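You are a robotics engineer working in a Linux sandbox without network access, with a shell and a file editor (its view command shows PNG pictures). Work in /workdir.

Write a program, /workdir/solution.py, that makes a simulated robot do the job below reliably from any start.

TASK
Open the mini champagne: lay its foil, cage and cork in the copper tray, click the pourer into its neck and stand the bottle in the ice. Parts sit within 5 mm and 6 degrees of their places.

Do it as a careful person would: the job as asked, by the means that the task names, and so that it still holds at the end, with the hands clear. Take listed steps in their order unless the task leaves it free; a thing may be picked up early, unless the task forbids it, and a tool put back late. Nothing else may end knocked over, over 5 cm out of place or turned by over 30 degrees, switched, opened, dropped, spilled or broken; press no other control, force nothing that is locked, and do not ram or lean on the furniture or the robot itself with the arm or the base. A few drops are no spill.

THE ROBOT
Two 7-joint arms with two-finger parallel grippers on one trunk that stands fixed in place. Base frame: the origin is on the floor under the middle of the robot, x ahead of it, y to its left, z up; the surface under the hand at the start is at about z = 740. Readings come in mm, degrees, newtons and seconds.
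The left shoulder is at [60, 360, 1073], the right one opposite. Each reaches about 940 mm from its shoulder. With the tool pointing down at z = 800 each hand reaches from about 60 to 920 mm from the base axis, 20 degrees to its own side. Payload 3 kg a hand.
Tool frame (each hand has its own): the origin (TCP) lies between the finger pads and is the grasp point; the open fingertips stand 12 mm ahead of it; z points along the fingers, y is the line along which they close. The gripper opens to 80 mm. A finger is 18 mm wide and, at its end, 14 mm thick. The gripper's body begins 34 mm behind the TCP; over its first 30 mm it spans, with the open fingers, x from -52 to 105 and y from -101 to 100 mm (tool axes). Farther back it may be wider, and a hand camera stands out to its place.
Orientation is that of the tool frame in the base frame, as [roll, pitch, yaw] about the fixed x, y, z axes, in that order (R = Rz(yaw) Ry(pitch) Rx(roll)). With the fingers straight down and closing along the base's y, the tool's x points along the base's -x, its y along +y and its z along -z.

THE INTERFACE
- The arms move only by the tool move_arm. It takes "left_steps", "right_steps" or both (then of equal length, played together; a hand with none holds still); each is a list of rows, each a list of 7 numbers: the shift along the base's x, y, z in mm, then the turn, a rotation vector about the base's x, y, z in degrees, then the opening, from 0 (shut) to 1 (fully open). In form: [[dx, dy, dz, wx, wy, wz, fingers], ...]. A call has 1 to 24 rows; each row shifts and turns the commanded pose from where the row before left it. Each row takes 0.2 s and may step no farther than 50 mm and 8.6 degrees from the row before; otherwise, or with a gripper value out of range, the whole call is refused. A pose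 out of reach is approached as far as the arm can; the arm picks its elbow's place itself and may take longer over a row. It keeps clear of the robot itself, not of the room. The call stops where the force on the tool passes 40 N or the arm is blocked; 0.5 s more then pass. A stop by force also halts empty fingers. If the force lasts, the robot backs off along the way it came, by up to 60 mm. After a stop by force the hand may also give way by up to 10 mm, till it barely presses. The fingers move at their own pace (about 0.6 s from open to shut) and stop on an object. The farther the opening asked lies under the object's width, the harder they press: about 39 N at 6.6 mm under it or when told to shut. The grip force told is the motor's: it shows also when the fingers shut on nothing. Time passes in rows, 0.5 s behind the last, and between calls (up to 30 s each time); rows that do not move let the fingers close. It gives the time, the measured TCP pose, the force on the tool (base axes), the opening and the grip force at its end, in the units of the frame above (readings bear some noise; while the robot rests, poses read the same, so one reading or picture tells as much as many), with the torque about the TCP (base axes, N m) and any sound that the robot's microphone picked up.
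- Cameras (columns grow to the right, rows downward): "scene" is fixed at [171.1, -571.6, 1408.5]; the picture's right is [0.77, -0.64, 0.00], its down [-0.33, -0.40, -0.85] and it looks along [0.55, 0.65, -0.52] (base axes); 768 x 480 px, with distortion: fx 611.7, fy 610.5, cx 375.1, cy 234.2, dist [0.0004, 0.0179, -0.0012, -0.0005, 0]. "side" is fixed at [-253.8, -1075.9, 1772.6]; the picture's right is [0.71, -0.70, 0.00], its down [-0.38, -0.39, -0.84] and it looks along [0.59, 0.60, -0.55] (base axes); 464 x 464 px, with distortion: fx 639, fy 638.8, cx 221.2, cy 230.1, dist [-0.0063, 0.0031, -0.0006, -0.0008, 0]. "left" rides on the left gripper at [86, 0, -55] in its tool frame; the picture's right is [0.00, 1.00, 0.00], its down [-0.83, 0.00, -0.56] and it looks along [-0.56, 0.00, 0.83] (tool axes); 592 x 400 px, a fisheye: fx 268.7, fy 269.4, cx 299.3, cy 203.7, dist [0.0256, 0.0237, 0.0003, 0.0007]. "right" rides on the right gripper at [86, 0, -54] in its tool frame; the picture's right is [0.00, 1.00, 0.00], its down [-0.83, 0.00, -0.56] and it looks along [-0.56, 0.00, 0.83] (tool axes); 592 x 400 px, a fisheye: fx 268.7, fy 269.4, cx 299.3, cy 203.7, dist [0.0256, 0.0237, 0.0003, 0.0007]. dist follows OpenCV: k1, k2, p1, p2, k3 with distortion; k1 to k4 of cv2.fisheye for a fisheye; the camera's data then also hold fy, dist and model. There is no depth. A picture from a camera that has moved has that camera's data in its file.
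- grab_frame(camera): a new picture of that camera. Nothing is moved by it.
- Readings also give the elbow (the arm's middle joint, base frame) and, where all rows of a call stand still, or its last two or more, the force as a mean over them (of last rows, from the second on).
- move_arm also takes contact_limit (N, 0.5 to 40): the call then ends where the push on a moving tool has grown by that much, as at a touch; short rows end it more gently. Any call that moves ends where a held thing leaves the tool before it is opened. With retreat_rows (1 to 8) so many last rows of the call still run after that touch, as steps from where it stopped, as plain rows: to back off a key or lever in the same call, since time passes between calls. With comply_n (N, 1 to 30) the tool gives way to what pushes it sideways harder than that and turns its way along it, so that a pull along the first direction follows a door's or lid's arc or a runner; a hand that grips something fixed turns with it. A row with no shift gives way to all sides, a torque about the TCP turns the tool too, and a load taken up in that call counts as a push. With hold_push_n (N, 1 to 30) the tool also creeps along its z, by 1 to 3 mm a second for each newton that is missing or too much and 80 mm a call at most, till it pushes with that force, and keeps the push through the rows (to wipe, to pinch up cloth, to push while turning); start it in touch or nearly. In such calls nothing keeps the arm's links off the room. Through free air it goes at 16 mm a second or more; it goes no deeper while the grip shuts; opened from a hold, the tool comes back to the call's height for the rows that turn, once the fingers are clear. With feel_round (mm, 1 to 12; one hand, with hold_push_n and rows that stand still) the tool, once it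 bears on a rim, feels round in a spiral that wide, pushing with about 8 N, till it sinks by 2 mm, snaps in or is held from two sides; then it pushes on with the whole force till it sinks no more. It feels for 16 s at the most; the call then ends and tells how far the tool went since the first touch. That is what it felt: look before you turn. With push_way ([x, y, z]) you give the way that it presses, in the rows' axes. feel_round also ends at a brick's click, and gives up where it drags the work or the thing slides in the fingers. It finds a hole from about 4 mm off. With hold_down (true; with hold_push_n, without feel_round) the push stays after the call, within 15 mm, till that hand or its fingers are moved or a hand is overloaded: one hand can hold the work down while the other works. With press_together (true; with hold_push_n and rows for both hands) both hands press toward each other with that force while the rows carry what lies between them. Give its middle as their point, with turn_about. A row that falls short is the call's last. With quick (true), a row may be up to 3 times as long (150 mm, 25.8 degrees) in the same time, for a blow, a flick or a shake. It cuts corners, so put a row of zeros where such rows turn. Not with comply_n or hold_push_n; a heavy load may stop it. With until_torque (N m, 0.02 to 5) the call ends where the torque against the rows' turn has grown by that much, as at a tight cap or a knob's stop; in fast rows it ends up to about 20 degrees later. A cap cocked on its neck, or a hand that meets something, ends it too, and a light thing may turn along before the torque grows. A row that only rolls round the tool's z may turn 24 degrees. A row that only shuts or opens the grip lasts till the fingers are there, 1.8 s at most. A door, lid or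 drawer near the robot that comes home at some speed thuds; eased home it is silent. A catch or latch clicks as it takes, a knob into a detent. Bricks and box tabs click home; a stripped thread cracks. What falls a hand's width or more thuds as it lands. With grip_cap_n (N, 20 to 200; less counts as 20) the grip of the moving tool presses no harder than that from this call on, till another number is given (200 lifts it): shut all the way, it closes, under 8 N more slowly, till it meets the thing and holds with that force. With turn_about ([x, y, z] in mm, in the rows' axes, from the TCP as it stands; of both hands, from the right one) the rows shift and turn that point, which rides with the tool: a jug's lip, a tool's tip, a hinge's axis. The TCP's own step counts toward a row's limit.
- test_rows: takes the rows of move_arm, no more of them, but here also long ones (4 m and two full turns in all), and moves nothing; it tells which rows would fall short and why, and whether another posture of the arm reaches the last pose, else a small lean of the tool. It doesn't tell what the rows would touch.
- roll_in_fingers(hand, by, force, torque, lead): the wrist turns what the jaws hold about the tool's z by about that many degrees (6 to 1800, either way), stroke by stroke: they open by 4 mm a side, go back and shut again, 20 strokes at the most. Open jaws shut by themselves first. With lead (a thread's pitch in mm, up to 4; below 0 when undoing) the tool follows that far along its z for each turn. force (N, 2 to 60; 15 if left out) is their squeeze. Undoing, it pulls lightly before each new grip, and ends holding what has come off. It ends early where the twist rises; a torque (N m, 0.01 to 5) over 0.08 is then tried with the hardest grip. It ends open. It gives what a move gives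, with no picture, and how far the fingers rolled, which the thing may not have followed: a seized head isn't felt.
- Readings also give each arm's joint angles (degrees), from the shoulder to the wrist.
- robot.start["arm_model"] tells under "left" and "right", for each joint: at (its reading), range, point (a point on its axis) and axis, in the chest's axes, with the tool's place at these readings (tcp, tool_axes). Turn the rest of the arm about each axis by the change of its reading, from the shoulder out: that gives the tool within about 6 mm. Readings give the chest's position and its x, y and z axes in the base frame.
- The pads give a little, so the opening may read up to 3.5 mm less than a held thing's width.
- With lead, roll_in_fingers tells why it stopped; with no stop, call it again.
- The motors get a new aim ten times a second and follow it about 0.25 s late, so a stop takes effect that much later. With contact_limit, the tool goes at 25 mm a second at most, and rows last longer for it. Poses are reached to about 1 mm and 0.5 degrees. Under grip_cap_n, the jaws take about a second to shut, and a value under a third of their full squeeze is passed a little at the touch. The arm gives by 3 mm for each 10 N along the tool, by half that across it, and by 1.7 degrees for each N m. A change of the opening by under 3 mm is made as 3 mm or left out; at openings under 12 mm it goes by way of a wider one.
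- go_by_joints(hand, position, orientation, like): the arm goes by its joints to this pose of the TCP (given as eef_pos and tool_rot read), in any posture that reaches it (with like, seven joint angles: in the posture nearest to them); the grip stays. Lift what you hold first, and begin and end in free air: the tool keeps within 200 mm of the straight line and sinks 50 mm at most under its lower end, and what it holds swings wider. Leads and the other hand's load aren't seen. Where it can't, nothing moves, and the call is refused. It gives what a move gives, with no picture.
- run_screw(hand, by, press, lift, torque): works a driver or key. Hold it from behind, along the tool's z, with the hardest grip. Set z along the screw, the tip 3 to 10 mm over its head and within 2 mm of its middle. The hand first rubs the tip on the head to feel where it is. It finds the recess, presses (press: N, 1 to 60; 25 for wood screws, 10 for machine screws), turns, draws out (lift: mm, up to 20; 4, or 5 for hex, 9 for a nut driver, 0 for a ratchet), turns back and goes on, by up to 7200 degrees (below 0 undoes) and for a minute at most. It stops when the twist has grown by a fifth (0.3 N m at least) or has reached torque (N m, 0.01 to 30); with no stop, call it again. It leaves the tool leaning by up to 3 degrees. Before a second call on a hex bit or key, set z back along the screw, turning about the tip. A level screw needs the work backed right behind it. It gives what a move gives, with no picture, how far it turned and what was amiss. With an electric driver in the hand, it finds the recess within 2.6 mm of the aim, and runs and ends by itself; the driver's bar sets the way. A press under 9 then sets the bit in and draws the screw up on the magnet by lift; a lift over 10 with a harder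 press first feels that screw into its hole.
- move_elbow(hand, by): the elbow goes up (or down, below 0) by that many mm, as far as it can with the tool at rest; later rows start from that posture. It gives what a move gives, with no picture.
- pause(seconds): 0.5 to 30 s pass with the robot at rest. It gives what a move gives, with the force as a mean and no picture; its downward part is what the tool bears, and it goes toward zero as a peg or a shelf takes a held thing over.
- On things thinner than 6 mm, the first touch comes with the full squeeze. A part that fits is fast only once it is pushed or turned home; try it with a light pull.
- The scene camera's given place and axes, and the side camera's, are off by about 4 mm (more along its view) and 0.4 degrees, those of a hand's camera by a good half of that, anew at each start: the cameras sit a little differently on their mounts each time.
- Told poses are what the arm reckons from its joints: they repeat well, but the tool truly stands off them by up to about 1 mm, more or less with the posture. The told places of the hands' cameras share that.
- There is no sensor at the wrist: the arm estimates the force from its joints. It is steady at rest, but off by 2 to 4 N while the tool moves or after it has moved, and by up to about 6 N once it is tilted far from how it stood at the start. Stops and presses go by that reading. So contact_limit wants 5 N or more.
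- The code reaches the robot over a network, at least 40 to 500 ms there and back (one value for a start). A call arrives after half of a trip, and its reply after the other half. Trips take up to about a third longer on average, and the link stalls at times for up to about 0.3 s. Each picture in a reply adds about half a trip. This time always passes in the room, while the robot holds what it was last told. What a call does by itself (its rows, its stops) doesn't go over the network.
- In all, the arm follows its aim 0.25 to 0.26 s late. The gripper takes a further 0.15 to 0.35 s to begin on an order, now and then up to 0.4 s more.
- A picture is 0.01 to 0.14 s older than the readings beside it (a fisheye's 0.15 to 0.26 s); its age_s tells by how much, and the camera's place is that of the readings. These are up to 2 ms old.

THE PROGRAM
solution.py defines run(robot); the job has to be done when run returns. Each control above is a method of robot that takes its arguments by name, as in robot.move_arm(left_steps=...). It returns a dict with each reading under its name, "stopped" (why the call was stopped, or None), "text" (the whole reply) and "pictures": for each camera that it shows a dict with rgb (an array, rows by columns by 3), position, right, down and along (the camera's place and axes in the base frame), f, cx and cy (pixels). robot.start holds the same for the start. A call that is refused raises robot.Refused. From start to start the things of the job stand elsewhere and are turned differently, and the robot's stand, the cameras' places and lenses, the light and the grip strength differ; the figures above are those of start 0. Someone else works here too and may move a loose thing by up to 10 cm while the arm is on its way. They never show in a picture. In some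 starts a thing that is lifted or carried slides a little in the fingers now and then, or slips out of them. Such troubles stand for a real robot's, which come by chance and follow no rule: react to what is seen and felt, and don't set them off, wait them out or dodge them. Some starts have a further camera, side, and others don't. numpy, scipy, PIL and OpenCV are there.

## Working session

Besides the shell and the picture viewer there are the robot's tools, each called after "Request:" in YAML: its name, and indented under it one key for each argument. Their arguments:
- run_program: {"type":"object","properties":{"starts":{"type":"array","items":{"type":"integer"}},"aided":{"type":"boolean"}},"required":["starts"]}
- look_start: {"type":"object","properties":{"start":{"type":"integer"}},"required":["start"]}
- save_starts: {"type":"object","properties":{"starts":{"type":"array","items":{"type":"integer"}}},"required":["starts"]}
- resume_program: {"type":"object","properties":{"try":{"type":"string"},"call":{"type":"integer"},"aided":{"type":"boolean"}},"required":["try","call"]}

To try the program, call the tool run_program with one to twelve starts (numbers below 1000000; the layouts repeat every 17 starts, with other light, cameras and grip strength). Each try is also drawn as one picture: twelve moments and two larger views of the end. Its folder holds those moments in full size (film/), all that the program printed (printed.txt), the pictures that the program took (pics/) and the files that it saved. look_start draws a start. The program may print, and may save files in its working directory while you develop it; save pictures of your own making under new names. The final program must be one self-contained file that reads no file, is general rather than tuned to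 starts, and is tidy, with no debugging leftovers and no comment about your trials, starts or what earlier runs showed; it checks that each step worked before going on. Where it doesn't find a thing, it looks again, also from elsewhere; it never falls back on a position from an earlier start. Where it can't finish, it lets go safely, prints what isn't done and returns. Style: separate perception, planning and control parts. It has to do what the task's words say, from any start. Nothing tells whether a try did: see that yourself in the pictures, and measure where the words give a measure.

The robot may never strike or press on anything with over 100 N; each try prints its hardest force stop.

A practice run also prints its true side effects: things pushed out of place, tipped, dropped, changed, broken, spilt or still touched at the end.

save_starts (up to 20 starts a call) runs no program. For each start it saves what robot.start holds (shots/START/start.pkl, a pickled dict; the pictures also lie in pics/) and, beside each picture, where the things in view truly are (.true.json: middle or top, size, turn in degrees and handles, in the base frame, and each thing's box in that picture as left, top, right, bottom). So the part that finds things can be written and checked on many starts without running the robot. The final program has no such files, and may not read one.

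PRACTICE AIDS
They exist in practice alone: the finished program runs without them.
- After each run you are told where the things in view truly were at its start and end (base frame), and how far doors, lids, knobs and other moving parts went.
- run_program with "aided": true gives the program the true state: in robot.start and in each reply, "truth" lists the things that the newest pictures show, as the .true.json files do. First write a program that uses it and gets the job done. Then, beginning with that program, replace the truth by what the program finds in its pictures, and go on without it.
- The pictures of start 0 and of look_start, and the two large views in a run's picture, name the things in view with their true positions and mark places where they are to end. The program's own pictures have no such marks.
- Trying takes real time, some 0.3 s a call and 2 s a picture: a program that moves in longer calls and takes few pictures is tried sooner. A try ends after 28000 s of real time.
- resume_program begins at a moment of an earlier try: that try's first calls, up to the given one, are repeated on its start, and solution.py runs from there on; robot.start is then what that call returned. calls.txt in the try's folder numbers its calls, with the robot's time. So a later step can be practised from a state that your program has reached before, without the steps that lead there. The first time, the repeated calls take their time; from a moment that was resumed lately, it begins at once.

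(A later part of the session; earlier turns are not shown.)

View /tmp/o.png

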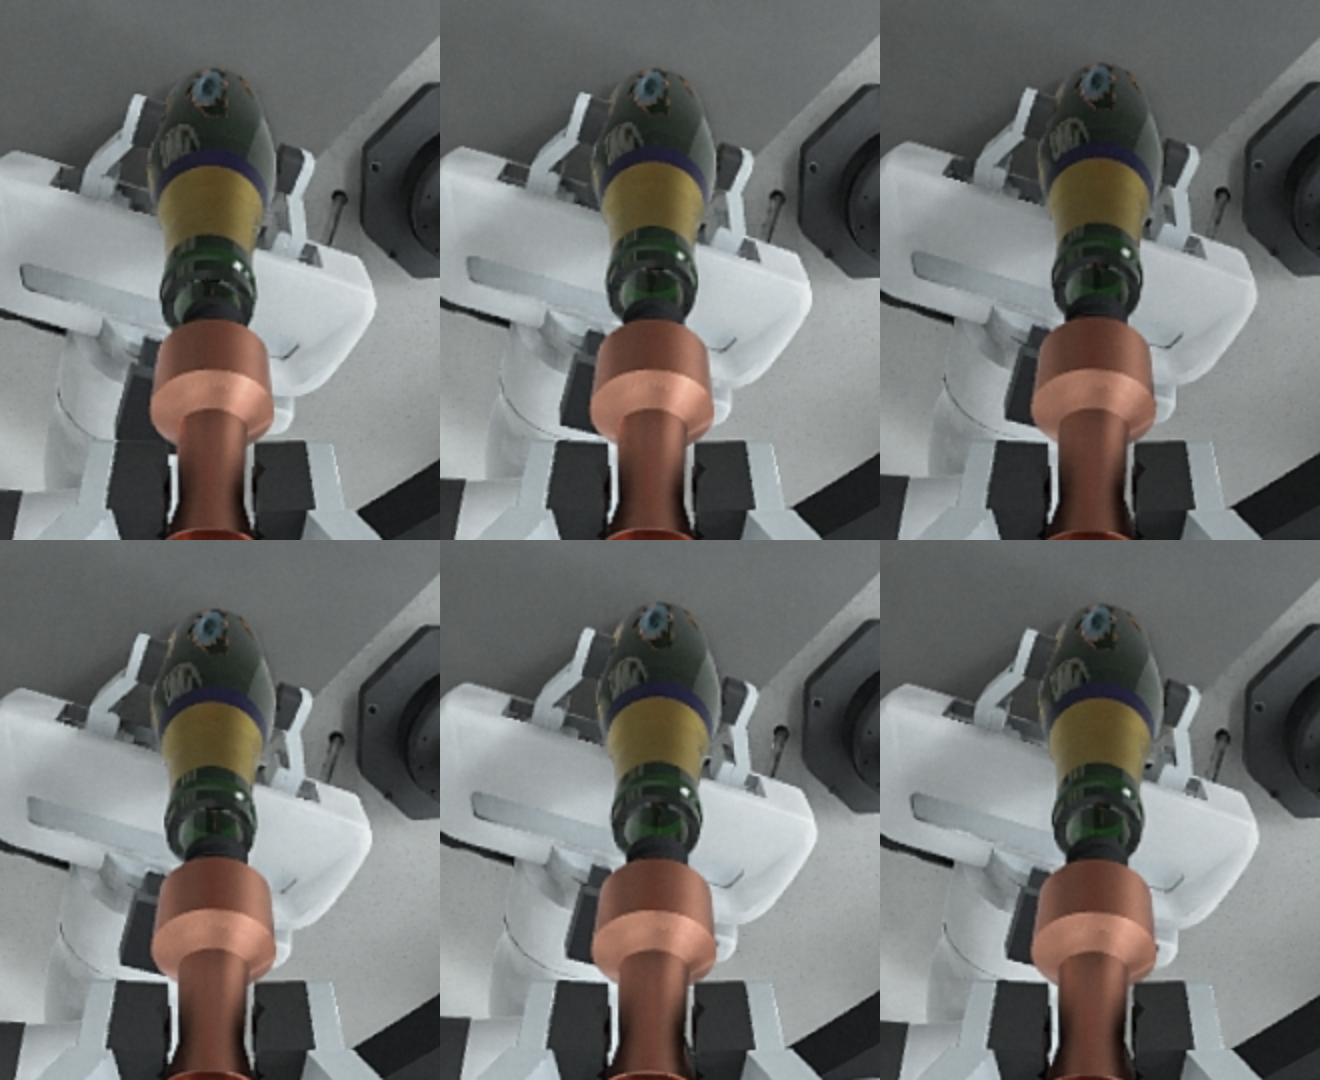

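```bash
cd /workdir && sed -n 1,420p src/c_see.py
```

```text
# ======================================================================================
# Perception
# ======================================================================================

PAINTS = ('copper', 'cork', 'gold', 'foil', 'ice', 'glass', 'dark', 'light', 'busy', 'label', 'level')
METALS = ('copper', 'gold', 'foil')     # their brightness changes sharply at every crease
LENS_FIELD = 60.0       # half the angle of the lens's picture circle
MM_PER_DEGREE = 5 / 6   # a part's turn off its place is weighed against its shift as their tolerances are
RING = towards(np.arange(0.0, 360.0, 7.5))
HEADINGS = np.arange(0.0, 360.0, 10.0)
CELL = 10.0
AREA_X, AREA_Y = np.arange(150, 1100, CELL), np.arange(-700, 550, CELL)
AREA = lattice(AREA_X, AREA_Y, [TABLE])      # the part of the table's plane that the arms could reach


def ramp(value, zero, one):
    return np.clip((value - zero) / (one - zero), 0, 1)


def blurred(image, sigma):
    return cv2.GaussianBlur(image, (0, 0), sigma)


def sampled(image, pixels):
    return cv2.remap(image, pixels.astype(np.float32), None, cv2.INTER_LINEAR, borderMode=cv2.BORDER_REPLICATE)


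def sort_colours(image):
    """How well each pixel of a white-balanced picture matches each paint."""
    hue, saturation, value = cv2.split(cv2.cvtColor(blurred(image, 0.7), cv2.COLOR_RGB2HSV))

    def tint(middle, width, least):
        return ramp(np.abs(wrap(hue - middle)), 1.25 * width, 0.75 * width) * ramp(saturation, 0.6 * least, 1.2 * least)

    level = np.log(value + 0.02)
    dark = ramp(level, np.log(0.45), np.log(0.17))
    busy = ramp(blurred(np.abs(level - blurred(level, 2)), 4), 0.012, 0.035)
    label = tint(38, 16, 0.12) * ramp(saturation, 0.45, 0.35) * (1 - dark)
    cork = tint(28, 7, 0.32)
    gold = np.maximum(tint(44, 9, 0.3), 0.5 * cork)     # where gold mirrors copper it looks like cork
    foil = np.maximum(gold, tint(31, 11, 0.36))
    glass = np.maximum(tint(120, 45, 0.09), 0.7 * dark)
    return np.dstack([tint(11, 10, 0.24), cork, gold, foil, tint(208, 18, 0.1) * (1 - dark), glass, dark,
                      ramp(level, np.log(0.35), np.log(0.9)), busy, label, level / 2]).astype(np.float32)


class View:
    """A picture from a hand's fisheye camera. `blockers` are the solids that may hide things in it."""

    def __init__(self, picture, mount_error=Pose(), blockers=()):
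        axes = np.array([picture[key] for key in ('right', 'down', 'along')], float).T
        self.pose = Pose(picture['position'], Rotation.from_matrix(axes).as_matrix()) @ mount_error
        self.eye = self.pose.at
        self.focal = np.array([picture['f'], picture['fy']])
        self.centre = np.array([picture['cx'], picture['cy']])
        self.angles = np.linspace(0, np.pi, 1000)
        self.spans = self.angles * np.polyval([*picture['dist'][3::-1], 1], np.minimum(self.angles, 1.3) ** 2)
        image = np.asarray(picture['rgb'], np.float32) / 255
        self.size = np.array(image.shape[1::-1])
        middling = image[::4, ::4][np.abs(image[::4, ::4].mean(-1) - 0.55) < 0.33]
        self.image = image / np.median(middling / middling.mean(-1, keepdims=True), axis=0)
        self.paints = sort_colours(self.image)
        # One ray for each block of 4 x 4 pixels, and how far the camera sees along it.
        blocks = np.dstack(np.meshgrid(*[np.arange(1.5, n + 1, 4) for n in self.size], indexing='ij'))
        blocks = (blocks - self.centre) / self.focal
        angle = np.interp(np.linalg.norm(blocks, axis=-1, keepdims=True), self.spans, self.angles)
        self.rays = np.dstack([unit(blocks) * np.sin(angle), np.cos(angle)]) @ self.pose.axes.T
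        self.sight = np.where(np.degrees(angle[..., 0]) < LENS_FIELD, np.inf, 0)
        self.sight = self.behind(blockers).sight

    def behind(self, solids, blank=False):
        """This view with more solids in the way; with `blank`, their pixels show nothing at any distance."""
        view = copy(self)
        view.sight = self.sight.copy()
        for solid in solids:
            way, size = solid.pose.at - self.eye, np.linalg.norm(solid.half) + solid.pad
            aimed = (self.rays @ way > np.sqrt(max(way @ way - size * size, 0))) | (way @ way < size * size)
            entry = solid.entry(self.eye, self.rays[aimed])
            view.sight[aimed] = np.minimum(view.sight[aimed], np.where(blank & np.isfinite(entry), 0, entry))
        return view

    def project(self, points):
        local = self.pose.local(points)
        off = np.hypot(local[..., 0], local[..., 1]) + 1e-9
        span = np.interp(np.arctan2(off, local[..., 2]), self.angles, self.spans)
        return local[..., :2] * (span / off)[..., None] * self.focal + self.centre

    def index(self, pixels):
        return np.moveaxis(np.clip(np.rint(pixels), 0, self.size - 1).astype(int), -1, 0)

    def shows(self, points, pixels):
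        u, v = self.index(pixels)
        inside = (np.minimum(u, v) > 2) & (u < self.size[0] - 3) & (v < self.size[1] - 3)
        return inside & (np.linalg.norm(points - self.eye, axis=-1) < self.sight[u // 4, v // 4])

    def paint(self, pixels, paints):
        u, v = self.index(pixels)
        return self.paints[v, u, paints]

    def read(self, points, paints):
        """The match with the paints at these points (zero if hidden), and which points are in sight."""
        pixels = self.project(points)
        shown = self.shows(points, pixels)
        return self.paint(pixels, paints) * shown, shown


class Appearance:
    """What a thing looks like.

    `probes` gives points that should show their paint (marked 1) and points that should not (0);
    `outline` gives points on its edges, with the edge's direction, the outward direction and the paint.
    """

    def match(self, poses, views):
        """From 0 to 1: how well the views show the thing at each of these poses."""
        sums = np.zeros((2, len(poses), 2))
        for view in views:
            points, paints, wanted = self.probes(poses, view.eye)
            shares = np.stack([wanted / wanted.sum(), (1 - wanted) / (1 - wanted).sum()], 1)
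            sums += np.array(view.read(points, paints)) @ shares
        inside, outside = (sums[0] / np.maximum(sums[1], (0.5, 0.2))).T
        return inside - outside

    def share_shown(self, pose, view):
        points, paints, wanted = self.probes(pose[None], view.eye)
        return view.read(points, paints)[1][0, wanted > 0].mean()

    def search(self, poses, views, step, swing=0.0):
        """The best matching pose near any of the given ones, and its match."""
        poses = poses[np.argsort(-self.match(poses, views))[:12]]
        moves = lattice((0, -1, 1), (0, -1, 1), (0, -1, 1) if swing else (0,))
        for scale in (0.6, 0.4, 0.25, 0.15):
            pivots = poses.place(self.pivot[None])
            near = Pose(pivots + moves * (step, step, 0) * scale, about(UP, moves[:, 2] * swing * scale))
            near = near @ poses[:, None].shifted(-pivots)
            values = self.match(near.flat(), views).reshape(len(poses), -1)
            poses = near[np.arange(len(poses)), values.argmax(1)]
        return poses[values.max(1).argmax()], values.max()

    def fit(self, pose, views, spread, frame=np.eye(3), blurs=(5, 2.5, 1.2, 0.8)):
        """The pose whose outline lies on the edges in the views, and the share of it that found an edge.

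        `spread` tells how far the pose may be off, in shifts along and turns about the axes of `frame`.
        """
        pivot = pose.place(self.pivot[None])[0]
        stiffness, change = np.asarray(spread, float) ** -2, np.zeros(6)

        def posed(by):
            return Pose(pivot + by[..., :3] @ frame.T, turn(by[..., 3:] @ frame.T)) @ pose.shifted(-pivot)

        for blur in blurs:
            offsets = np.arange(-3 * blur - 4, 3 * blur + 4.1, 0.5)
            variants = posed(change + np.vstack([np.zeros(6), 0.1 * np.eye(6)]))
            edges = [self.edges(variants, view, offsets, blur) for view in views]
            slopes, strength, extent, crease = map(np.concatenate, zip(*edges))
            step = np.zeros(6)
            for _ in range(12):
                weights = strength * np.exp(-0.5 * ((offsets - (slopes @ step)[:, None]) / blur) ** 2)
                mass = weights.sum(1)
                trust, aim = extent * mass / (mass + 0.6), weights @ offsets / (mass + 1e-9)
                pull = slopes.T * trust / (blur * blur * max(len(mass) / 60, 1))
                step = np.linalg.solve(pull @ slopes + np.diag(stiffness), pull @ aim - stiffness * change)
            change += step
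        expected = extent @ (1 - 0.55 * crease)     # creases often do not show
        return posed(change), extent @ (mass > 0.3) / max(expected, 15)

    def edges(self, variants, view, offsets, blur):
        """For each outline point: its motion by the variants, the edge strength across it, its length, if a crease."""
        points, along, outward, paints = self.outline(variants[0], view.eye)
        places = variants[0].place(points)
        pixels = view.project(places)
        shown = view.shows(places, pixels)
        if not shown.any():
            return np.zeros((0, 6)), np.zeros((0, len(offsets))), np.zeros(0), np.zeros(0)
        points, along, outward, paints, pixels = (a[shown] for a in (points, along, outward, paints, pixels))
        ahead, aside = (view.project(variants[0].place(points + 0.2 * way)) - pixels for way in (along, outward))
        across = unit(ahead)[:, ::-1] * (1, -1)
        across *= np.sign(np.sum(across * aside, 1, keepdims=True))
        slopes = np.sum((view.project(variants[1:].place(points)) - pixels) * across, -1).T / 0.1
        profile = pixels[:, None] + offsets[:, None] * across[:, None]
        gradient = gaussian_filter1d(sampled(view.image, profile), max(1.4, blur / 1.5), axis=1, order=1)
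        contrast = np.linalg.norm(gradient, axis=2)
        inner, outer = (view.paint(profile + side * across[:, None], paints[:, None]) for side in (-2.2, 2.2))
        crease = paints == PAINTS.index('level')
        strength = contrast * ramp(np.where(crease[:, None], np.abs(inner - outer), inner - outer), 0.05, 0.45)
        depth = np.linalg.norm(places[shown] - view.eye, axis=1)
        extent = np.linalg.norm(ahead, axis=1) * depth / (0.2 * view.focal[0])
        return slopes, (strength / (strength.max(1, keepdims=True) + 0.005)) ** 2, np.minimum(extent, 1), crease


def spread_over(weights, count):
    """Flat indices of so many cells of a grid, spread over it as the weights say."""
    rows = np.cumsum(weights.sum(1) + 1e-9)
    rows = np.searchsorted(rows / rows[-1], (np.arange(count) + 0.5) / count)
    columns = np.cumsum(weights[rows] + 1e-9, axis=1)
    shares = (np.arange(1, count + 1) * 0.618) % 1
    return rows * weights.shape[1] + np.argmax(columns > shares[:, None] * columns[:, -1:], axis=1)


class RoundAppearance(Appearance):
    """A turned shape."""
    INSIDE, OUTSIDE = 48, 30

    def __init__(self, shape):
        self.shape, self.pivot = shape, UP * shape.length / 2
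        self.paints = np.array([PAINTS.index(paint) if paint else -1 for paint in shape.paints])

    def paint_at(self, heights):
        return self.paints[np.searchsorted(self.shape.heights, heights, 'right') - 1]

    def solid_at(self, points, margin=0.0):
        radii = np.interp(points[..., 2], self.shape.heights, self.shape.radii, 0, 0)
        return (self.paint_at(points[..., 2]) >= 0) & (level_distance(points, 0) < radii - margin)

    @cache
    def marks_from(self, slant, distance):
        """Points on the shape and just beside it, with their paints, as seen from this far off its axis."""
        cell, reach = max(1.0, self.shape.length / 80), self.shape.length / 2 + self.shape.radius
        grid = [np.arange(-half, half, cell) for half in (1.2 * reach, 1.5 * self.shape.radius + 6, reach)]
        points = lattice(*grid).reshape(*map(len, grid), 3)[:, :, ::-1]
        points[..., :2] *= 1 - points[..., 2:] / distance
        points = points @ about(EY, slant).T + self.pivot
        solid = self.solid_at(points)
        covered = solid.any(-1)
        beyond, nearest = distance_transform_edt(~covered, return_indices=True)
        depth = solid.argmax(-1)[tuple(nearest)]
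        marks = np.take_along_axis(points, depth[..., None, None], 2)[:, :, 0]
        paints = self.paint_at(marks[tuple(nearest)][..., 2])
        # Shiny surfaces, and glass most of all, show their own colour only where they face the camera.
        facing = 1 / np.hypot(1, np.hypot(*np.gradient(blurred(depth.astype(float), 1))))
        telling = facing * np.where(np.isin(paints, [PAINTS.index('glass'), PAINTS.index('dark')]), 0.4, 1)
        zones = ((telling * (distance_transform_edt(covered) * cell > 2.5), self.INSIDE),
                 (np.abs(beyond * cell - 4.5) < cell, self.OUTSIDE))
        chosen = np.concatenate([spread_over(weights, count) for weights, count in zones])
        return marks.reshape(-1, 3)[chosen], paints.ravel()[chosen]

    def probes(self, poses, eye):
        sight = eye - poses.place(self.pivot[None])[:, 0]
        side = unit(np.cross(poses.z, sight))
        facing = Pose(poses.at, np.stack([np.cross(side, poses.z), side, poses.z], -1))
        slants = 10 * np.rint(angle_between(poses.z, unit(sight)) / 10)
        lengths = np.clip(np.rint(2 * np.linalg.norm(sight, axis=1) / self.shape.length) / 2, 1, 3)
        kinds, kind = np.unique(np.stack([slants, lengths * self.shape.length], 1), axis=0, return_inverse=True)
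        marks, paints = map(np.array, zip(*[self.marks_from(*each) for each in kinds]))
        return facing.place(marks[kind]), paints[kind], np.repeat([1.0, 0.0], (self.INSIDE, self.OUTSIDE))

    def outline(self, pose, eye):
        eye, shape, painted = pose.local(eye), self.shape, self.paints >= 0
        heights, radii = np.pad(shape.heights[painted], 1, 'edge'), np.pad(shape.radii[painted], 1)
        paints = np.pad(self.paints[painted][:-1], 1, 'edge')
        out, up = unit(np.stack([np.diff(heights), -np.diff(radii)], 1)).T
        limit = (out * radii[:-1] + up * (heights[:-1] - eye[2]))
        facing = np.outer(out, RING @ eye) > limit[:, None]
        edges = []
        for i in range(len(paints)):
            ends = [(radii[j], heights[j]) for j in (i, i + 1)]
            slant = np.subtract(*ends[::-1])
            if abs(limit[i]) < out[i] * np.hypot(*eye[:2]):
                spread = np.degrees(np.arccos(limit[i] / (out[i] * np.hypot(*eye[:2]))))
                count = int(np.linalg.norm(slant) // 2) + 1
                for way in towards(bearing(eye) + np.array([-spread, spread])):
                    for radius, height in ends[0] + np.outer((np.arange(count) + 0.5) / count, slant):
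                        edges.append((way * radius + UP * height, unit(way * slant[0] + UP * slant[1]),
                                      way * out[i] + UP * up[i], paints[i]))
            for (radius, height), other, sign in zip(ends, (i - 1, i + 1), (-1, 1)):
                if radius:
                    away, border = unit(sign * slant), ~facing[other] | (paints[other] != paints[i])
                    bend = out[i] * up[other] - up[i] * out[other]
                    creased = sign > 0 and bend > 0.22 and PAINTS[paints[i]] in METALS
                    for k in np.flatnonzero(facing[i] & (border | creased))[::2 if radius < 16 else 1]:
                        paint = paints[i] if border[k] else PAINTS.index('level')
                        edges.append((RING[k] * radius + UP * height, np.cross(UP, RING[k]),
                                      RING[k] * away[0] + UP * away[1], paint))
        points, along, outward, paints = map(np.array, zip(*edges))
        sights = unit(eye - points) * np.linspace(2, 1.2 * shape.length, 40)[:, None, None]
        behind = points + 1.5 * outward - sights
        merging = self.solid_at(behind) & (self.paint_at(behind[..., 2]) == paints)
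        keep = ~(self.solid_at(points + sights, 0.3) | merging).any(0)
        # At its rim, glass mirrors what is behind it, and so looks slimmer than it is.
        points[(paints == PAINTS.index('glass')) & (level_distance(points, 0) > 22) & (points[:, 2] > 3), :2] *= 0.92
        return points[keep], along[keep], outward[keep], paints[keep]


def edge(start, end, outward, paint, spacing):
    """Rows of point, direction, outward direction and paint along a straight edge."""
    start, end = np.array(start, float), np.array(end, float)
    count = max(int(np.linalg.norm(end - start) / spacing), 1)
    along, outward = unit(end - start), np.array(outward, float)
    return [(start + (end - start) * (i + 0.5) / count, along, outward, PAINTS.index(paint)) for i in range(count)]


class EdgedAppearance(Appearance):
    """A thing whose edges are the same from wherever it is seen."""

    def __init__(self, edges, pivot, margin, extra=()):
        self.edges_, self.pivot = tuple(map(np.array, zip(*edges))), np.array(pivot, float)
        self.marks = [(point + side * margin * outward, paint, side < 0)
                      for point, _, outward, paint in edges[::3] for side in (-1, 1)] + list(extra)

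    def probes(self, poses, eye):
        points, paints, wanted = map(np.array, zip(*self.marks))
        return poses.place(points), paints, 1.0 * wanted

    def outline(self, pose, eye):
        return self.edges_


def pad_appearance(mount):
    """The dark pads of the fully open fingers, in the tool's frame."""
    edges = []
    for side in (1, -1):
        for start, end, outward in (((8.8, 42, 9.9), (8.8, 48.6, 9.9), UP), ((8.8, 49.6, 8.9), (8.8, 49.6, -3.6), EY),
                                    ((6.8, 48.6, -5.2), (-7.8, 48.6, -5.2), EY),
                                    ((-8.8, 47.6, -5.2), (-8.8, 41.5, -5.2), -UP)):
            edges += edge(*np.array([start, end, outward]) * (1, side, 1), 'dark', 0.8)
    return EdgedAppearance(edges, mount, 1.0)


def calibrate_camera(picture, tool):
    """How a hand's camera sits off its told place, from where it sees the hand's own pads."""
    view = View(picture)
    pads = pad_appearance(tool.local(view.eye))
    guesses = tool @ Pose(lattice(*[np.arange(-10.0, 10.1)] * 3))
    points, _, outward, _ = pads.edges_
    inner, outer = (sampled(view.image, view.project(guesses.place(points + side * outward))).mean(-1) + 0.02
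                    for side in (-0.9, 0.9))
    best = ramp(np.log(outer / inner), 0.05, 0.4).sum(1).argmax()
    seen, _ = pads.fit(guesses[best], [view], (3, 3, 3, 0.2, 0.2, 0.2), tool.axes, (2, 1.2, 0.8))
    return view.pose.inverse() @ tool @ seen.inverse() @ view.pose


class TrayAppearance(Appearance):
    """The tray's rim and the bucket's lip: of each, the outer and the inner side's section (outward, up)."""
    pivot = np.array([TRAY.bucket_x, 0, 0])
    rim = [(-2.4, 2), (0.2, 17.5), (0.1, 20.3)], [(-3, 19.5), (-7.8, 4.5)]
    lip = [(62.8, 96.4)], [(59.4, 96)]

    def __init__(self):
        corners = np.repeat(np.array([(1, 1), (-1, 1), (-1, -1), (1, -1)]) * (TRAY.half - TRAY.corner), 4, axis=0)
        angles = (np.arange(4)[:, None] * 90 + np.arange(0, 91, 30)).ravel()
        track = [(*corner, 0, angle) for corner, angle in zip(corners, angles)]
        for a, b, angle in zip(corners[3::4], np.roll(corners, -4, 0)[::4], angles[3::4]):
            track += [(*point, 0, angle) for point in np.linspace(a, b, int(np.linalg.norm(b - a) / 7))[1:-1]]
        self.normals = towards(np.array(track)[:, 3])
        self.track = np.array(track)[:, :3] + TRAY.corner * self.normals
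        marks = {('ice', 1): self.pivot + 46 * RING[::4] + 88 * UP, ('ice', 0): self.pivot + 74 * RING[::6] + 96 * UP,
                 ('dark', 1): lattice((30, 70, 110), (-52, 0, 52), (TRAY.floor,)),
                 ('copper', 1): (self.track - 2 * self.normals + 12 * UP)[::4],
                 ('dark', 0): (self.track + 20 * self.normals)[1::8],
                 ('copper', 0): (self.track + 12 * self.normals + 9 * UP)[::8]}
        self.marks = [(point, PAINTS.index(paint), wanted)
                      for (paint, wanted), points in marks.items() for point in points]

    probes = EdgedAppearance.probes

    def outline(self, pose, eye):
        eye, edges = pose.local(eye), []
        bucket = drum(59, 0, TRAY.bucket_top, x=TRAY.bucket_x)
        for track, normals, widening, sections in ((self.track, self.normals, np.sign(self.normals.round(3)), self.rim),
                                                   (self.pivot, RING, RING, self.lip)):
            for section, sign in zip(map(np.array, sections), (1, -1)):
                points = track + section[:, :1, None] * widening + section[:, 1:, None] * UP
                lean = sign * np.sum((points - eye) * normals, -1) / (eye[2] - points[..., 2])
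                points = points[lean.argmax(0), np.arange(len(normals))]
                hidden = bucket.entry(eye, unit(points - eye)) < np.linalg.norm(points - eye, axis=1)
                keep = ~hidden if sections is self.rim else lean[0] > -0.2
                copper = np.full(keep.sum(), PAINTS.index('copper'))
                edges.append((points[keep], np.cross(UP, normals)[keep], sign * normals[keep], copper))
        return tuple(map(np.concatenate, zip(*edges)))

    def guesses(self, views):
        ice = sum(view.read(AREA[:, None] + 46 * RING[::4] + 88 * UP, PAINTS.index('ice'))[0].sum(1) for view in views)
        return (Pose(AREA[np.argsort(-ice)[:30], None], about(UP, HEADINGS)) @ Pose(-self.pivot)).flat()


def leaflet_appearance():
    """The leaflet's light, printed face against the table; the origin is under its lower edge."""
    half, slope = LEAFLET.half_width, LEAFLET.slope
    edges = edge((-half, 0, 3), (half, 0, 3), -slope, 'light', 7)
    for side in (-half, half):
        edges += edge((side, 0, 3), side * EX + 3 * UP + 150 * slope, np.sign(side) * EX, 'light', 7)
    face = [(x * EX + up * slope, PAINTS.index('busy'), 1)
            for x, up in lattice(np.linspace(-170, 170, 6), (50, 130, 210))]
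    return EdgedAppearance(edges, (0, 0, 0), 11, face)


@cache
def appearance_of(shape):
    return TrayAppearance() if shape is TRAY else leaflet_appearance() if shape is LEAFLET else RoundAppearance(shape)


def plain_surface(view, seeds):
    """For each point of AREA: 1 if the view shows the plain surface that the seeds lie on, -1 if not, 0 if hidden."""
    level = np.log(blurred(view.image, 1.2) + 0.02)
    plain = (np.hypot(*np.gradient(level.mean(2))) < 0.02) & (np.ptp(level, axis=2) < 0.16)
    _, patches = cv2.connectedComponents(cv2.erode(plain.astype(np.uint8), np.ones((3, 3))), connectivity=4)
    points = np.vstack([seeds, AREA])
    pixels = view.project(points)
    shown, (u, v) = view.shows(points, pixels), view.index(pixels)
    patch, level = patches[v, u] * shown, level[v, u].mean(-1)
    sown = np.flatnonzero(patch[:len(seeds)])
    if len(sown) < 8:
        return np.zeros(len(AREA))
    unusual = np.abs(level - np.median(level[sown]))
    same = np.isin(patch, patch[sown][unusual[sown] < 0.15]) & (unusual < 0.45)
    return np.where(same, 1, -1 * shown)[len(seeds):]


def label_evidence(pose, view):
    """For each degree round the bottle: above zero where the view shows the label, below where it shows glass."""
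    normals = towards(np.arange(360.0))
    points = pose.place((BOTTLE.radius * normals[:, None] + np.outer(LABEL_HEIGHTS, UP)).reshape(-1, 3))
    label, shown = (a.reshape(360, -1) for a in view.read(points, PAINTS.index('label')))
    eye = pose.local(view.eye)
    facing = normals @ unit(eye * (1, 1, 0)) - BOTTLE.radius / np.hypot(*eye[:2])
    face_on = 0.05 * ramp(facing, 0.25, 0.6) + ramp(facing, 0.6, 0.9) ** 2
    side_on = ramp(angle_between(unit(eye - UP * np.mean(LABEL_HEIGHTS)), UP), 22, 45)
    return face_on * side_on * ramp(np.linalg.norm(eye), 120, 300) * np.mean(2 * label - shown, 1)
```

```bash
cd /workdir && sed -n 420,709p src/c_see.py
```

```text
def wire_match(view, poses, points, along):
    """For each pose: how many of the points lie on a thin grey line that runs `along`."""
    places = poses.place(points)
    pixels = view.project(places)
    across = unit(view.project(poses.place(points + 0.5 * along)) - pixels)[..., ::-1] * (1, -1)
    red, _, blue = cv2.split(np.log(blurred(view.image, 0.7) + 0.05))
    cues = np.dstack([blue, -0.5 * blue, blue - red])       # lighter, darker or greyer than what is behind it
    on, left, right = (sampled(cues, pixels + side * across) for side in (0, -2.5, 2.5))
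    ridge = np.maximum(on - np.maximum(left, right), 0).max(-1)
    return np.sum(np.tanh(ridge / 0.14) * view.shows(places, pixels), 1)


def ring_match(view, poses, radius, height):
    return wire_match(view, poses, radius * RING + height * UP, np.cross(UP, RING))


def best_twist(view, pose):
    """The turn about its axis at which a cage's legs match the view, and how many times better than near zero."""
    legs = CAGE_FOOT[0] * towards(CAGE_LEGS)[:, None] + np.outer(np.linspace(3, 29, 20), UP)
    twists = np.arange(-40.0, 40.1)
    matches = gaussian_filter1d(wire_match(view, pose @ Pose(axes=about(UP, twists)), legs.reshape(-1, 3), UP), 1)
    best = np.argmax(matches - 0.2 * np.abs(twists))
    return twists[best], matches[best] / (matches[np.abs(twists) <= 3].max() + 1e-6)


def held_cage_twist(pose, view):
    """By how much a cage in the fingers is turned from this pose. Its two rings tell where its legs are."""
    if angle_between(unit(view.eye - CAGE.middle(pose)), pose.z) < 22:     # the cap hides the legs
        return 0.0
    ways = np.stack([unit(np.cross(pose.z, view.eye - pose.at)), pose.z])
    poses = pose.shifted(lattice(np.arange(-2, 2.1, 0.25), np.arange(-12, 5, 0.4)) @ ways)
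    pose = poses[ring_match(view, poses, *CAGE_CROWN).argmax()]
    view, crown = view.behind([CAGE_CAP.moved(pose)]), Pose(CAGE_CROWN[1] * UP)
    poses = pose @ crown @ Pose(axes=turn(lattice(*[np.arange(-12, 12.1, 0.75)] * 2, [0]))) @ crown.inverse()
    return best_twist(view, poses[ring_match(view, poses, *CAGE_FOOT).argmax()])[0]


def standing_cage_twist(pose, view):
    """By how much a cage that has been let go is turned. Its wires are dim there, so only a plain case counts."""
    poses = pose.shifted(lattice(*[np.arange(-2.5, 2.6, 0.25)] * 2, [0]))
    below = view.behind([CAGE_CAP.moved(pose)])
    pose = poses[np.argmax(ring_match(view, poses, *CAGE_CROWN) + ring_match(below, poses, *CAGE_FOOT))]
    twist, gain = best_twist(below, pose)
    return twist if gain > 1.5 else 0.0


def standing_foil_is_reversed(pose, view):
    """Whether the view tells that the other end is up: the foil's inside has a dark speck, its top has none."""
    top = FOIL.middle(pose) + UP * FOIL.length / 2
    patch = top + lattice(*[np.linspace(-16, 16, 65)] * 2, [0]).reshape(65, 65, 3)
    pixels, face, slant = view.project(patch), level_distance(patch, top) < 11, angle_between(unit(view.eye - top), UP)
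    level = blurred(np.log(sampled(view.image, pixels).mean(-1) + 0.02), 1)
    disc = cv2.getStructuringElement(cv2.MORPH_ELLIPSE, (11, 11))
    speck = cv2.morphologyEx(level, cv2.MORPH_BLACKHAT, disc)[face].max()
    wrong = slant < 28 and speck > 0.6 if pose.z[2] > 0 else slant < 12 and speck < 0.35
    return wrong and view.shows(patch, pixels)[face].all()


def lying_foil_is_reversed(pose, view):
    """Whether the red band of the foil's open end shows at the other end."""
    facing = RING[angle_between(RING, unit(pose.local(view.eye) * (1, 1, 0))) < 50]
    heights = np.add.outer((0, FOIL.length), np.arange(-3.5, 4, 0.5)).reshape(-1, 1, 1)
    red, green, _ = cv2.split(sampled(view.image, view.project(pose.place(FOIL.radius * facing + heights * UP))) + 0.05)
    foot, top = np.median(red / green, axis=1).reshape(2, -1).max(1)
    return top > 1.1 * foot


def cork_is_bare(pose, view):
    """Whether the top of the seated cork shows, and not the cap of the cage."""
    face = pose.place(np.concatenate([radius * RING[::4] for radius in (3, 6, 8)]) + CORK.length * UP)
    cork, gold = (view.read(face, PAINTS.index(paint))[0] for paint in ('cork', 'gold'))
    return np.mean(cork - gold) > 0.1


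def resting_poses(shape, middles, ground):
    """The ways in which a loose part may rest with its middle over these points: a stack for each way."""
    lying = about(UP, HEADINGS[::2]) @ about(EY, 90)
    ways = np.eye(3)[None], HEAD_DOWN[None], lying
    return [shape.resting(middles[:, None], axes, ground[:, None]).flat() for axes in ways]


class Scene:
    """What is known of the things and of the table."""
    FOUND = 0.45    # the least match at which a thing counts as seen

    def __init__(self):
        self.poses = {}     # of the things that stand by themselves
        self.bases = {FOIL: BOTTLE, CAGE: BOTTLE, CORK: BOTTLE, POURER: STAND}
        self.sightings = {}
        self.label = np.zeros(360)
        self.bare = np.zeros(len(AREA))

    def whole(self, thing):
        return self.bases.get(thing, thing)

    def pose(self, thing):
        base = self.whole(thing)
        return self.poses[base] @ Pose(UP * SEATS.get((thing, base), 0))

    def shape(self, thing):
        return dressed(thing, tuple(part for part, base in self.bases.items() if base is thing))

    def frames(self):
        """The frames in which goals are given. That of the bottle does not turn with its label."""
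        return {thing: pose @ Pose(axes=about(UP, -pose.yaw * (thing is BOTTLE))) for thing, pose in self.poses.items()}

    def solids(self, *without):
        things = [thing for thing in (*self.poses, *self.bases)
                  if self.whole(thing) in self.poses and not {thing, self.whole(thing)} & {*without}]
        return [solid.moved(self.pose(thing)) for thing in things for solid in thing.solids]

    def put(self, thing, pose):
        """Notes that a thing has come to stand somewhere else."""
        self.take(thing)
        self.poses[thing] = pose

    def take(self, thing):
        self.label *= 0.1 if thing is BOTTLE else 1
        self.sightings.pop(self.whole(thing), None)
        self.bases.pop(thing, None)
        self.poses.pop(thing, None)

    def seat(self, part, base):
        self.take(part)
        self.bases[part] = base

    def settled(self, shape, pose):
        """The pose at which a thing comes to rest that is let go at this one."""
        if shape in (TRAY, LEAFLET, STAND):
            return Pose((*pose.at[:2], TABLE), about(UP, pose.yaw))
        tilt, tilts = angle_between(pose.z, UP), np.array((0, 180, *shape.tilts))
        rest = tilts[np.argmin(np.abs(tilts - tilt) + 15 * (tilts % 180 == 0))]
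        centre = shape.middle(pose) if rest % 180 else pose.at + pose.z * shape.length * (rest > 0)
        axes = about(unit(np.cross(UP, pose.z)), rest - tilt) @ pose.axes
        return shape.resting(centre, axes, self.ground(centre[None])[0])

    def misplacement(self, thing):
        """How far a thing is from its place. Each view measures it against the tray, so that its errors cancel."""
        pose, ends = self.pose(thing), np.outer((0, thing.length), UP)
        in_tray = self.poses[TRAY].inverse() @ pose
        seen, weights = [in_tray], [1e-9]
        for view in self.sightings.get(thing, []):
            if self.in_sight(thing, view):
                tray, part = (self.refine(t, self.poses[t], self.past_others(t, [view]))[0] for t in (TRAY, thing))
                seen.append(tray.inverse() @ part)
                weights.append(np.linalg.norm(view.eye - pose.at) ** -2)
        offsets = np.average(join(seen).place(ends), 0, weights) - IN_TRAY[thing].place(ends)
        twist = abs(in_tray.yaw) if thing is CAGE else 0
        return max(np.linalg.norm(offsets * (1, 1, 0.3), axis=1).max(), MM_PER_DEGREE * twist)

    def label_is_clear(self):
        """Whether an edge of the label has been seen squarely, so that the bottle's turn is well known."""
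        beside = np.arange(4, 14)
        return max(min(self.label[edge - side * beside].mean(), -self.label[edge + side * beside].mean())
                   for edge, side in zip(LABEL_EDGES, (-1, 1))) > 0.2

    def ground(self, points):
        """The height of what a part would rest on at these points."""
        local = self.poses[TRAY].local(points)
        in_tray = np.all(np.abs(local[:, :2]) < TRAY.half, axis=1)
        off = level_distance(local, (TRAY.bucket_x, 0, 0))
        zones = [off < TRAY.well_radius - 8, off < TRAY.bucket_radius - 8, in_tray]
        return TABLE + np.select(zones, [TRAY.well_floor, TRAY.ice, TRAY.floor])

    def table(self):
        """Where in AREA the table is known to be, as a grid."""
        table = binary_closing(self.bare.reshape(len(AREA_X), -1) > 0)
        shadowed = TRAY.solids[1].moved(self.poses[TRAY]).distance(AREA) < 60
        return table | (binary_fill_holes(table) & shadowed.reshape(table.shape))

    def room(self, without):
        """For each point of AREA: how far it is from the table's edge and from anything else on the table."""
        room = distance_transform_edt(self.table()).ravel() * CELL
        for solid in self.solids(without):
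            room = np.minimum(room, solid.distance(AREA + 10 * UP))
        return room

    def clutter_distance(self):
        """For each point of AREA: how far it is from whatever stands behind the bare part of the table."""
        table = self.table()
        return distance_transform_edt(table | ~np.maximum.accumulate(table, axis=0)).ravel() * CELL

    def map_table(self, view):
        tray = appearance_of(TRAY)
        seeds = self.poses[TRAY].place(tray.track + 30 * tray.normals)
        self.bare += plain_surface(view.behind(self.solids()), seeds)
        for thing, pose in self.poses.items():
            footprint = np.min([solid.distance(pose.local(AREA)) for solid in thing.solids], axis=0)
            self.bare[footprint < 18] = 1

    def share_shown(self, thing, view, step=np.zeros(3)):
        """How much of a thing the view shows, or would show after the camera has made this step."""
        return appearance_of(self.shape(thing)).share_shown(self.poses[thing].shifted(-step), view)

    def past_others(self, thing, views):
        return [view.behind(self.solids(thing)) for view in views]

    def in_sight(self, thing, view):
        return self.share_shown(thing, *self.past_others(thing, [view])) > 0.5

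    def refine(self, thing, pose, views):
        if thing in (TRAY, LEAFLET):
            spread = (4, 4, 0.7, 0.1, 0.1, 2)
        elif thing in (BOTTLE, STAND):
            spread = (4, 4, 0.7, 0.4, 0.4, 0.001)
        else:
            spread = (4, 4, 0.7, 0.5, 0.5, 0.001) if abs(pose.z[2]) > 0.7 else (4, 4, 0.7, 0.001, 8, 8)
        frame = np.eye(3) if abs(pose.z[2]) > 0.7 else about(UP, bearing(pose.z))
        return appearance_of(self.shape(thing)).fit(pose, views, spread, frame)

    def search_near(self, thing, views):
        """The pose close to its known one at which a thing best matches the views, and that match."""
        known = self.settled(thing, self.poses[thing])
        swing = 4 if thing in (TRAY, LEAFLET) else 20 if abs(known.z[2]) < 0.7 else 0
        around = known.shifted(lattice(*[(0, -5, 5, -10, 10)] * 2, [0]))
        return appearance_of(self.shape(thing)).search(around, views, 5, swing)

    def confirm(self, thing, view):
        """Measures a thing at about its known place. False if it is not there."""
        known, clear = self.settled(thing, self.poses[thing]), self.past_others(thing, [view])
        pose, match = self.search_near(thing, clear)
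        if match < self.FOUND:
            return False
        pose, _ = self.refine(thing, pose, clear)
        earlier = self.sightings.get(thing, [])[-2:] if pose.near(known, 5, 12) else []
        if earlier:
            pose, _ = self.refine(thing, known, self.past_others(thing, earlier) + clear)
        self.note(thing, pose, earlier + [view])
        return True

    def note(self, thing, pose, views):
        known = self.poses.get(thing)
        moved = known is None or not pose.near(known, 12, 6)
        if thing is TRAY and known is not None and moved:
            for other in [t for t in IN_TRAY if t in self.poses and self.ground(self.poses[t].at[None])[0] > TABLE]:
                self.put(other, pose @ known.inverse() @ self.poses[other])
        if thing is BOTTLE:
            fresh = self.past_others(thing, views if moved else views[-1:])
            self.label = self.label * (0.02 if moved else 1) + sum(label_evidence(pose, view) for view in fresh)
            stripe = ramp(np.abs(wrap(np.arange(360) - np.mean(LABEL_EDGES))) - np.ptp(LABEL_EDGES) / 2, 2, -2)
            score = np.array([self.label @ np.roll(stripe, shift) + 1e-6 * (shift == 0) for shift in range(360)])
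            best = towards(np.arange(360.0)[score > score.max() - 0.002 * np.ptp(score)])
            shift = int(np.rint(bearing(best.sum(0))))
            pose, self.label = pose @ Pose(axes=about(UP, shift)), np.roll(self.label, -shift)
        else:
            pose = self.settled(thing, pose)
        is_reversed = standing_foil_is_reversed if abs(pose.z[2]) > 0.7 else lying_foil_is_reversed
        if thing is FOIL and is_reversed(pose, *self.past_others(thing, views[-1:])):
            pose = pose @ Pose(UP * FOIL.length, HEAD_DOWN)
        self.poses[thing], self.sightings[thing] = pose, views

    def guesses(self, thing, views):
        """Poses from which to search for a thing: a stack for each way that it may rest, with the turn to try."""
        if thing is TRAY:
            return [(appearance_of(TRAY).guesses(views), 10)]
        if thing is LEAFLET:
            around = AREA[::2][np.abs(level_distance(AREA[::2], self.poses[TRAY].at) - 205) < 125]
            around = around[np.rint(around[:, 0] / CELL) % 2 == 0]
            facing = bearing(around - self.poses[TRAY].at)[:, None] - 90 + np.arange(-60, 61, 8)
            return [(Pose(around[:, None], about(UP, facing)).flat(), 8)]
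        if thing not in SMALL:
            return [(Pose(AREA), 0)]
        on_table = distance_transform_edt(~binary_fill_holes(self.table())).ravel() * CELL < 60
        middles = (AREA[on_table, None] + lattice(*[(0, CELL / 2)] * 2, [0])).reshape(-1, 3)
        ground = self.ground(middles)
        probes = middles[:, None] + (ground[:, None] - TABLE + np.array([14, 30]))[..., None] * UP
        likely = np.argsort(-sum(view.read(probes, PAINTS.index(thing.paints[-1]))[0].max(1) for view in views))[:600]
        return list(zip(resting_poses(thing, middles[likely], ground[likely]), (0, 0, 20)))

    def find(self, thing, views):
        """Looks for a thing anywhere in the views. False if it is not seen; a small one must show in two of them."""
        appearance = appearance_of(self.shape(thing))
        lookalikes = self.solids(thing) if thing is POURER else self.solids(thing, TRAY)
        clear = self.past_others(thing, [view.behind(lookalikes, blank=True) for view in views])
        rough = [(*appearance.search(guesses, clear, 22 if thing is LEAFLET else CELL, swing), 0.0)
                 for guesses, swing in self.guesses(thing, clear)]
        if thing in SMALL and thing in self.poses:
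            rough.append((*self.search_near(thing, clear), 0.25))
        found = []
        for pose, _, credit in [way for way in rough if way[1] > self.FOUND]:
            pose, support = self.refine(thing, pose, clear)
            match = appearance.match(pose[None], clear)[0]
            witnesses = sum(appearance.match(pose[None], [view])[0] > self.FOUND for view in clear)
            if support > 0.4 and (thing not in SMALL or (witnesses > 1 and support > 0.5 and match > 0.6)):
                found.append((support + match + credit, pose))
        if found:
            self.note(thing, max(found, key=lambda way: way[0])[1], views)
        return bool(found)
```

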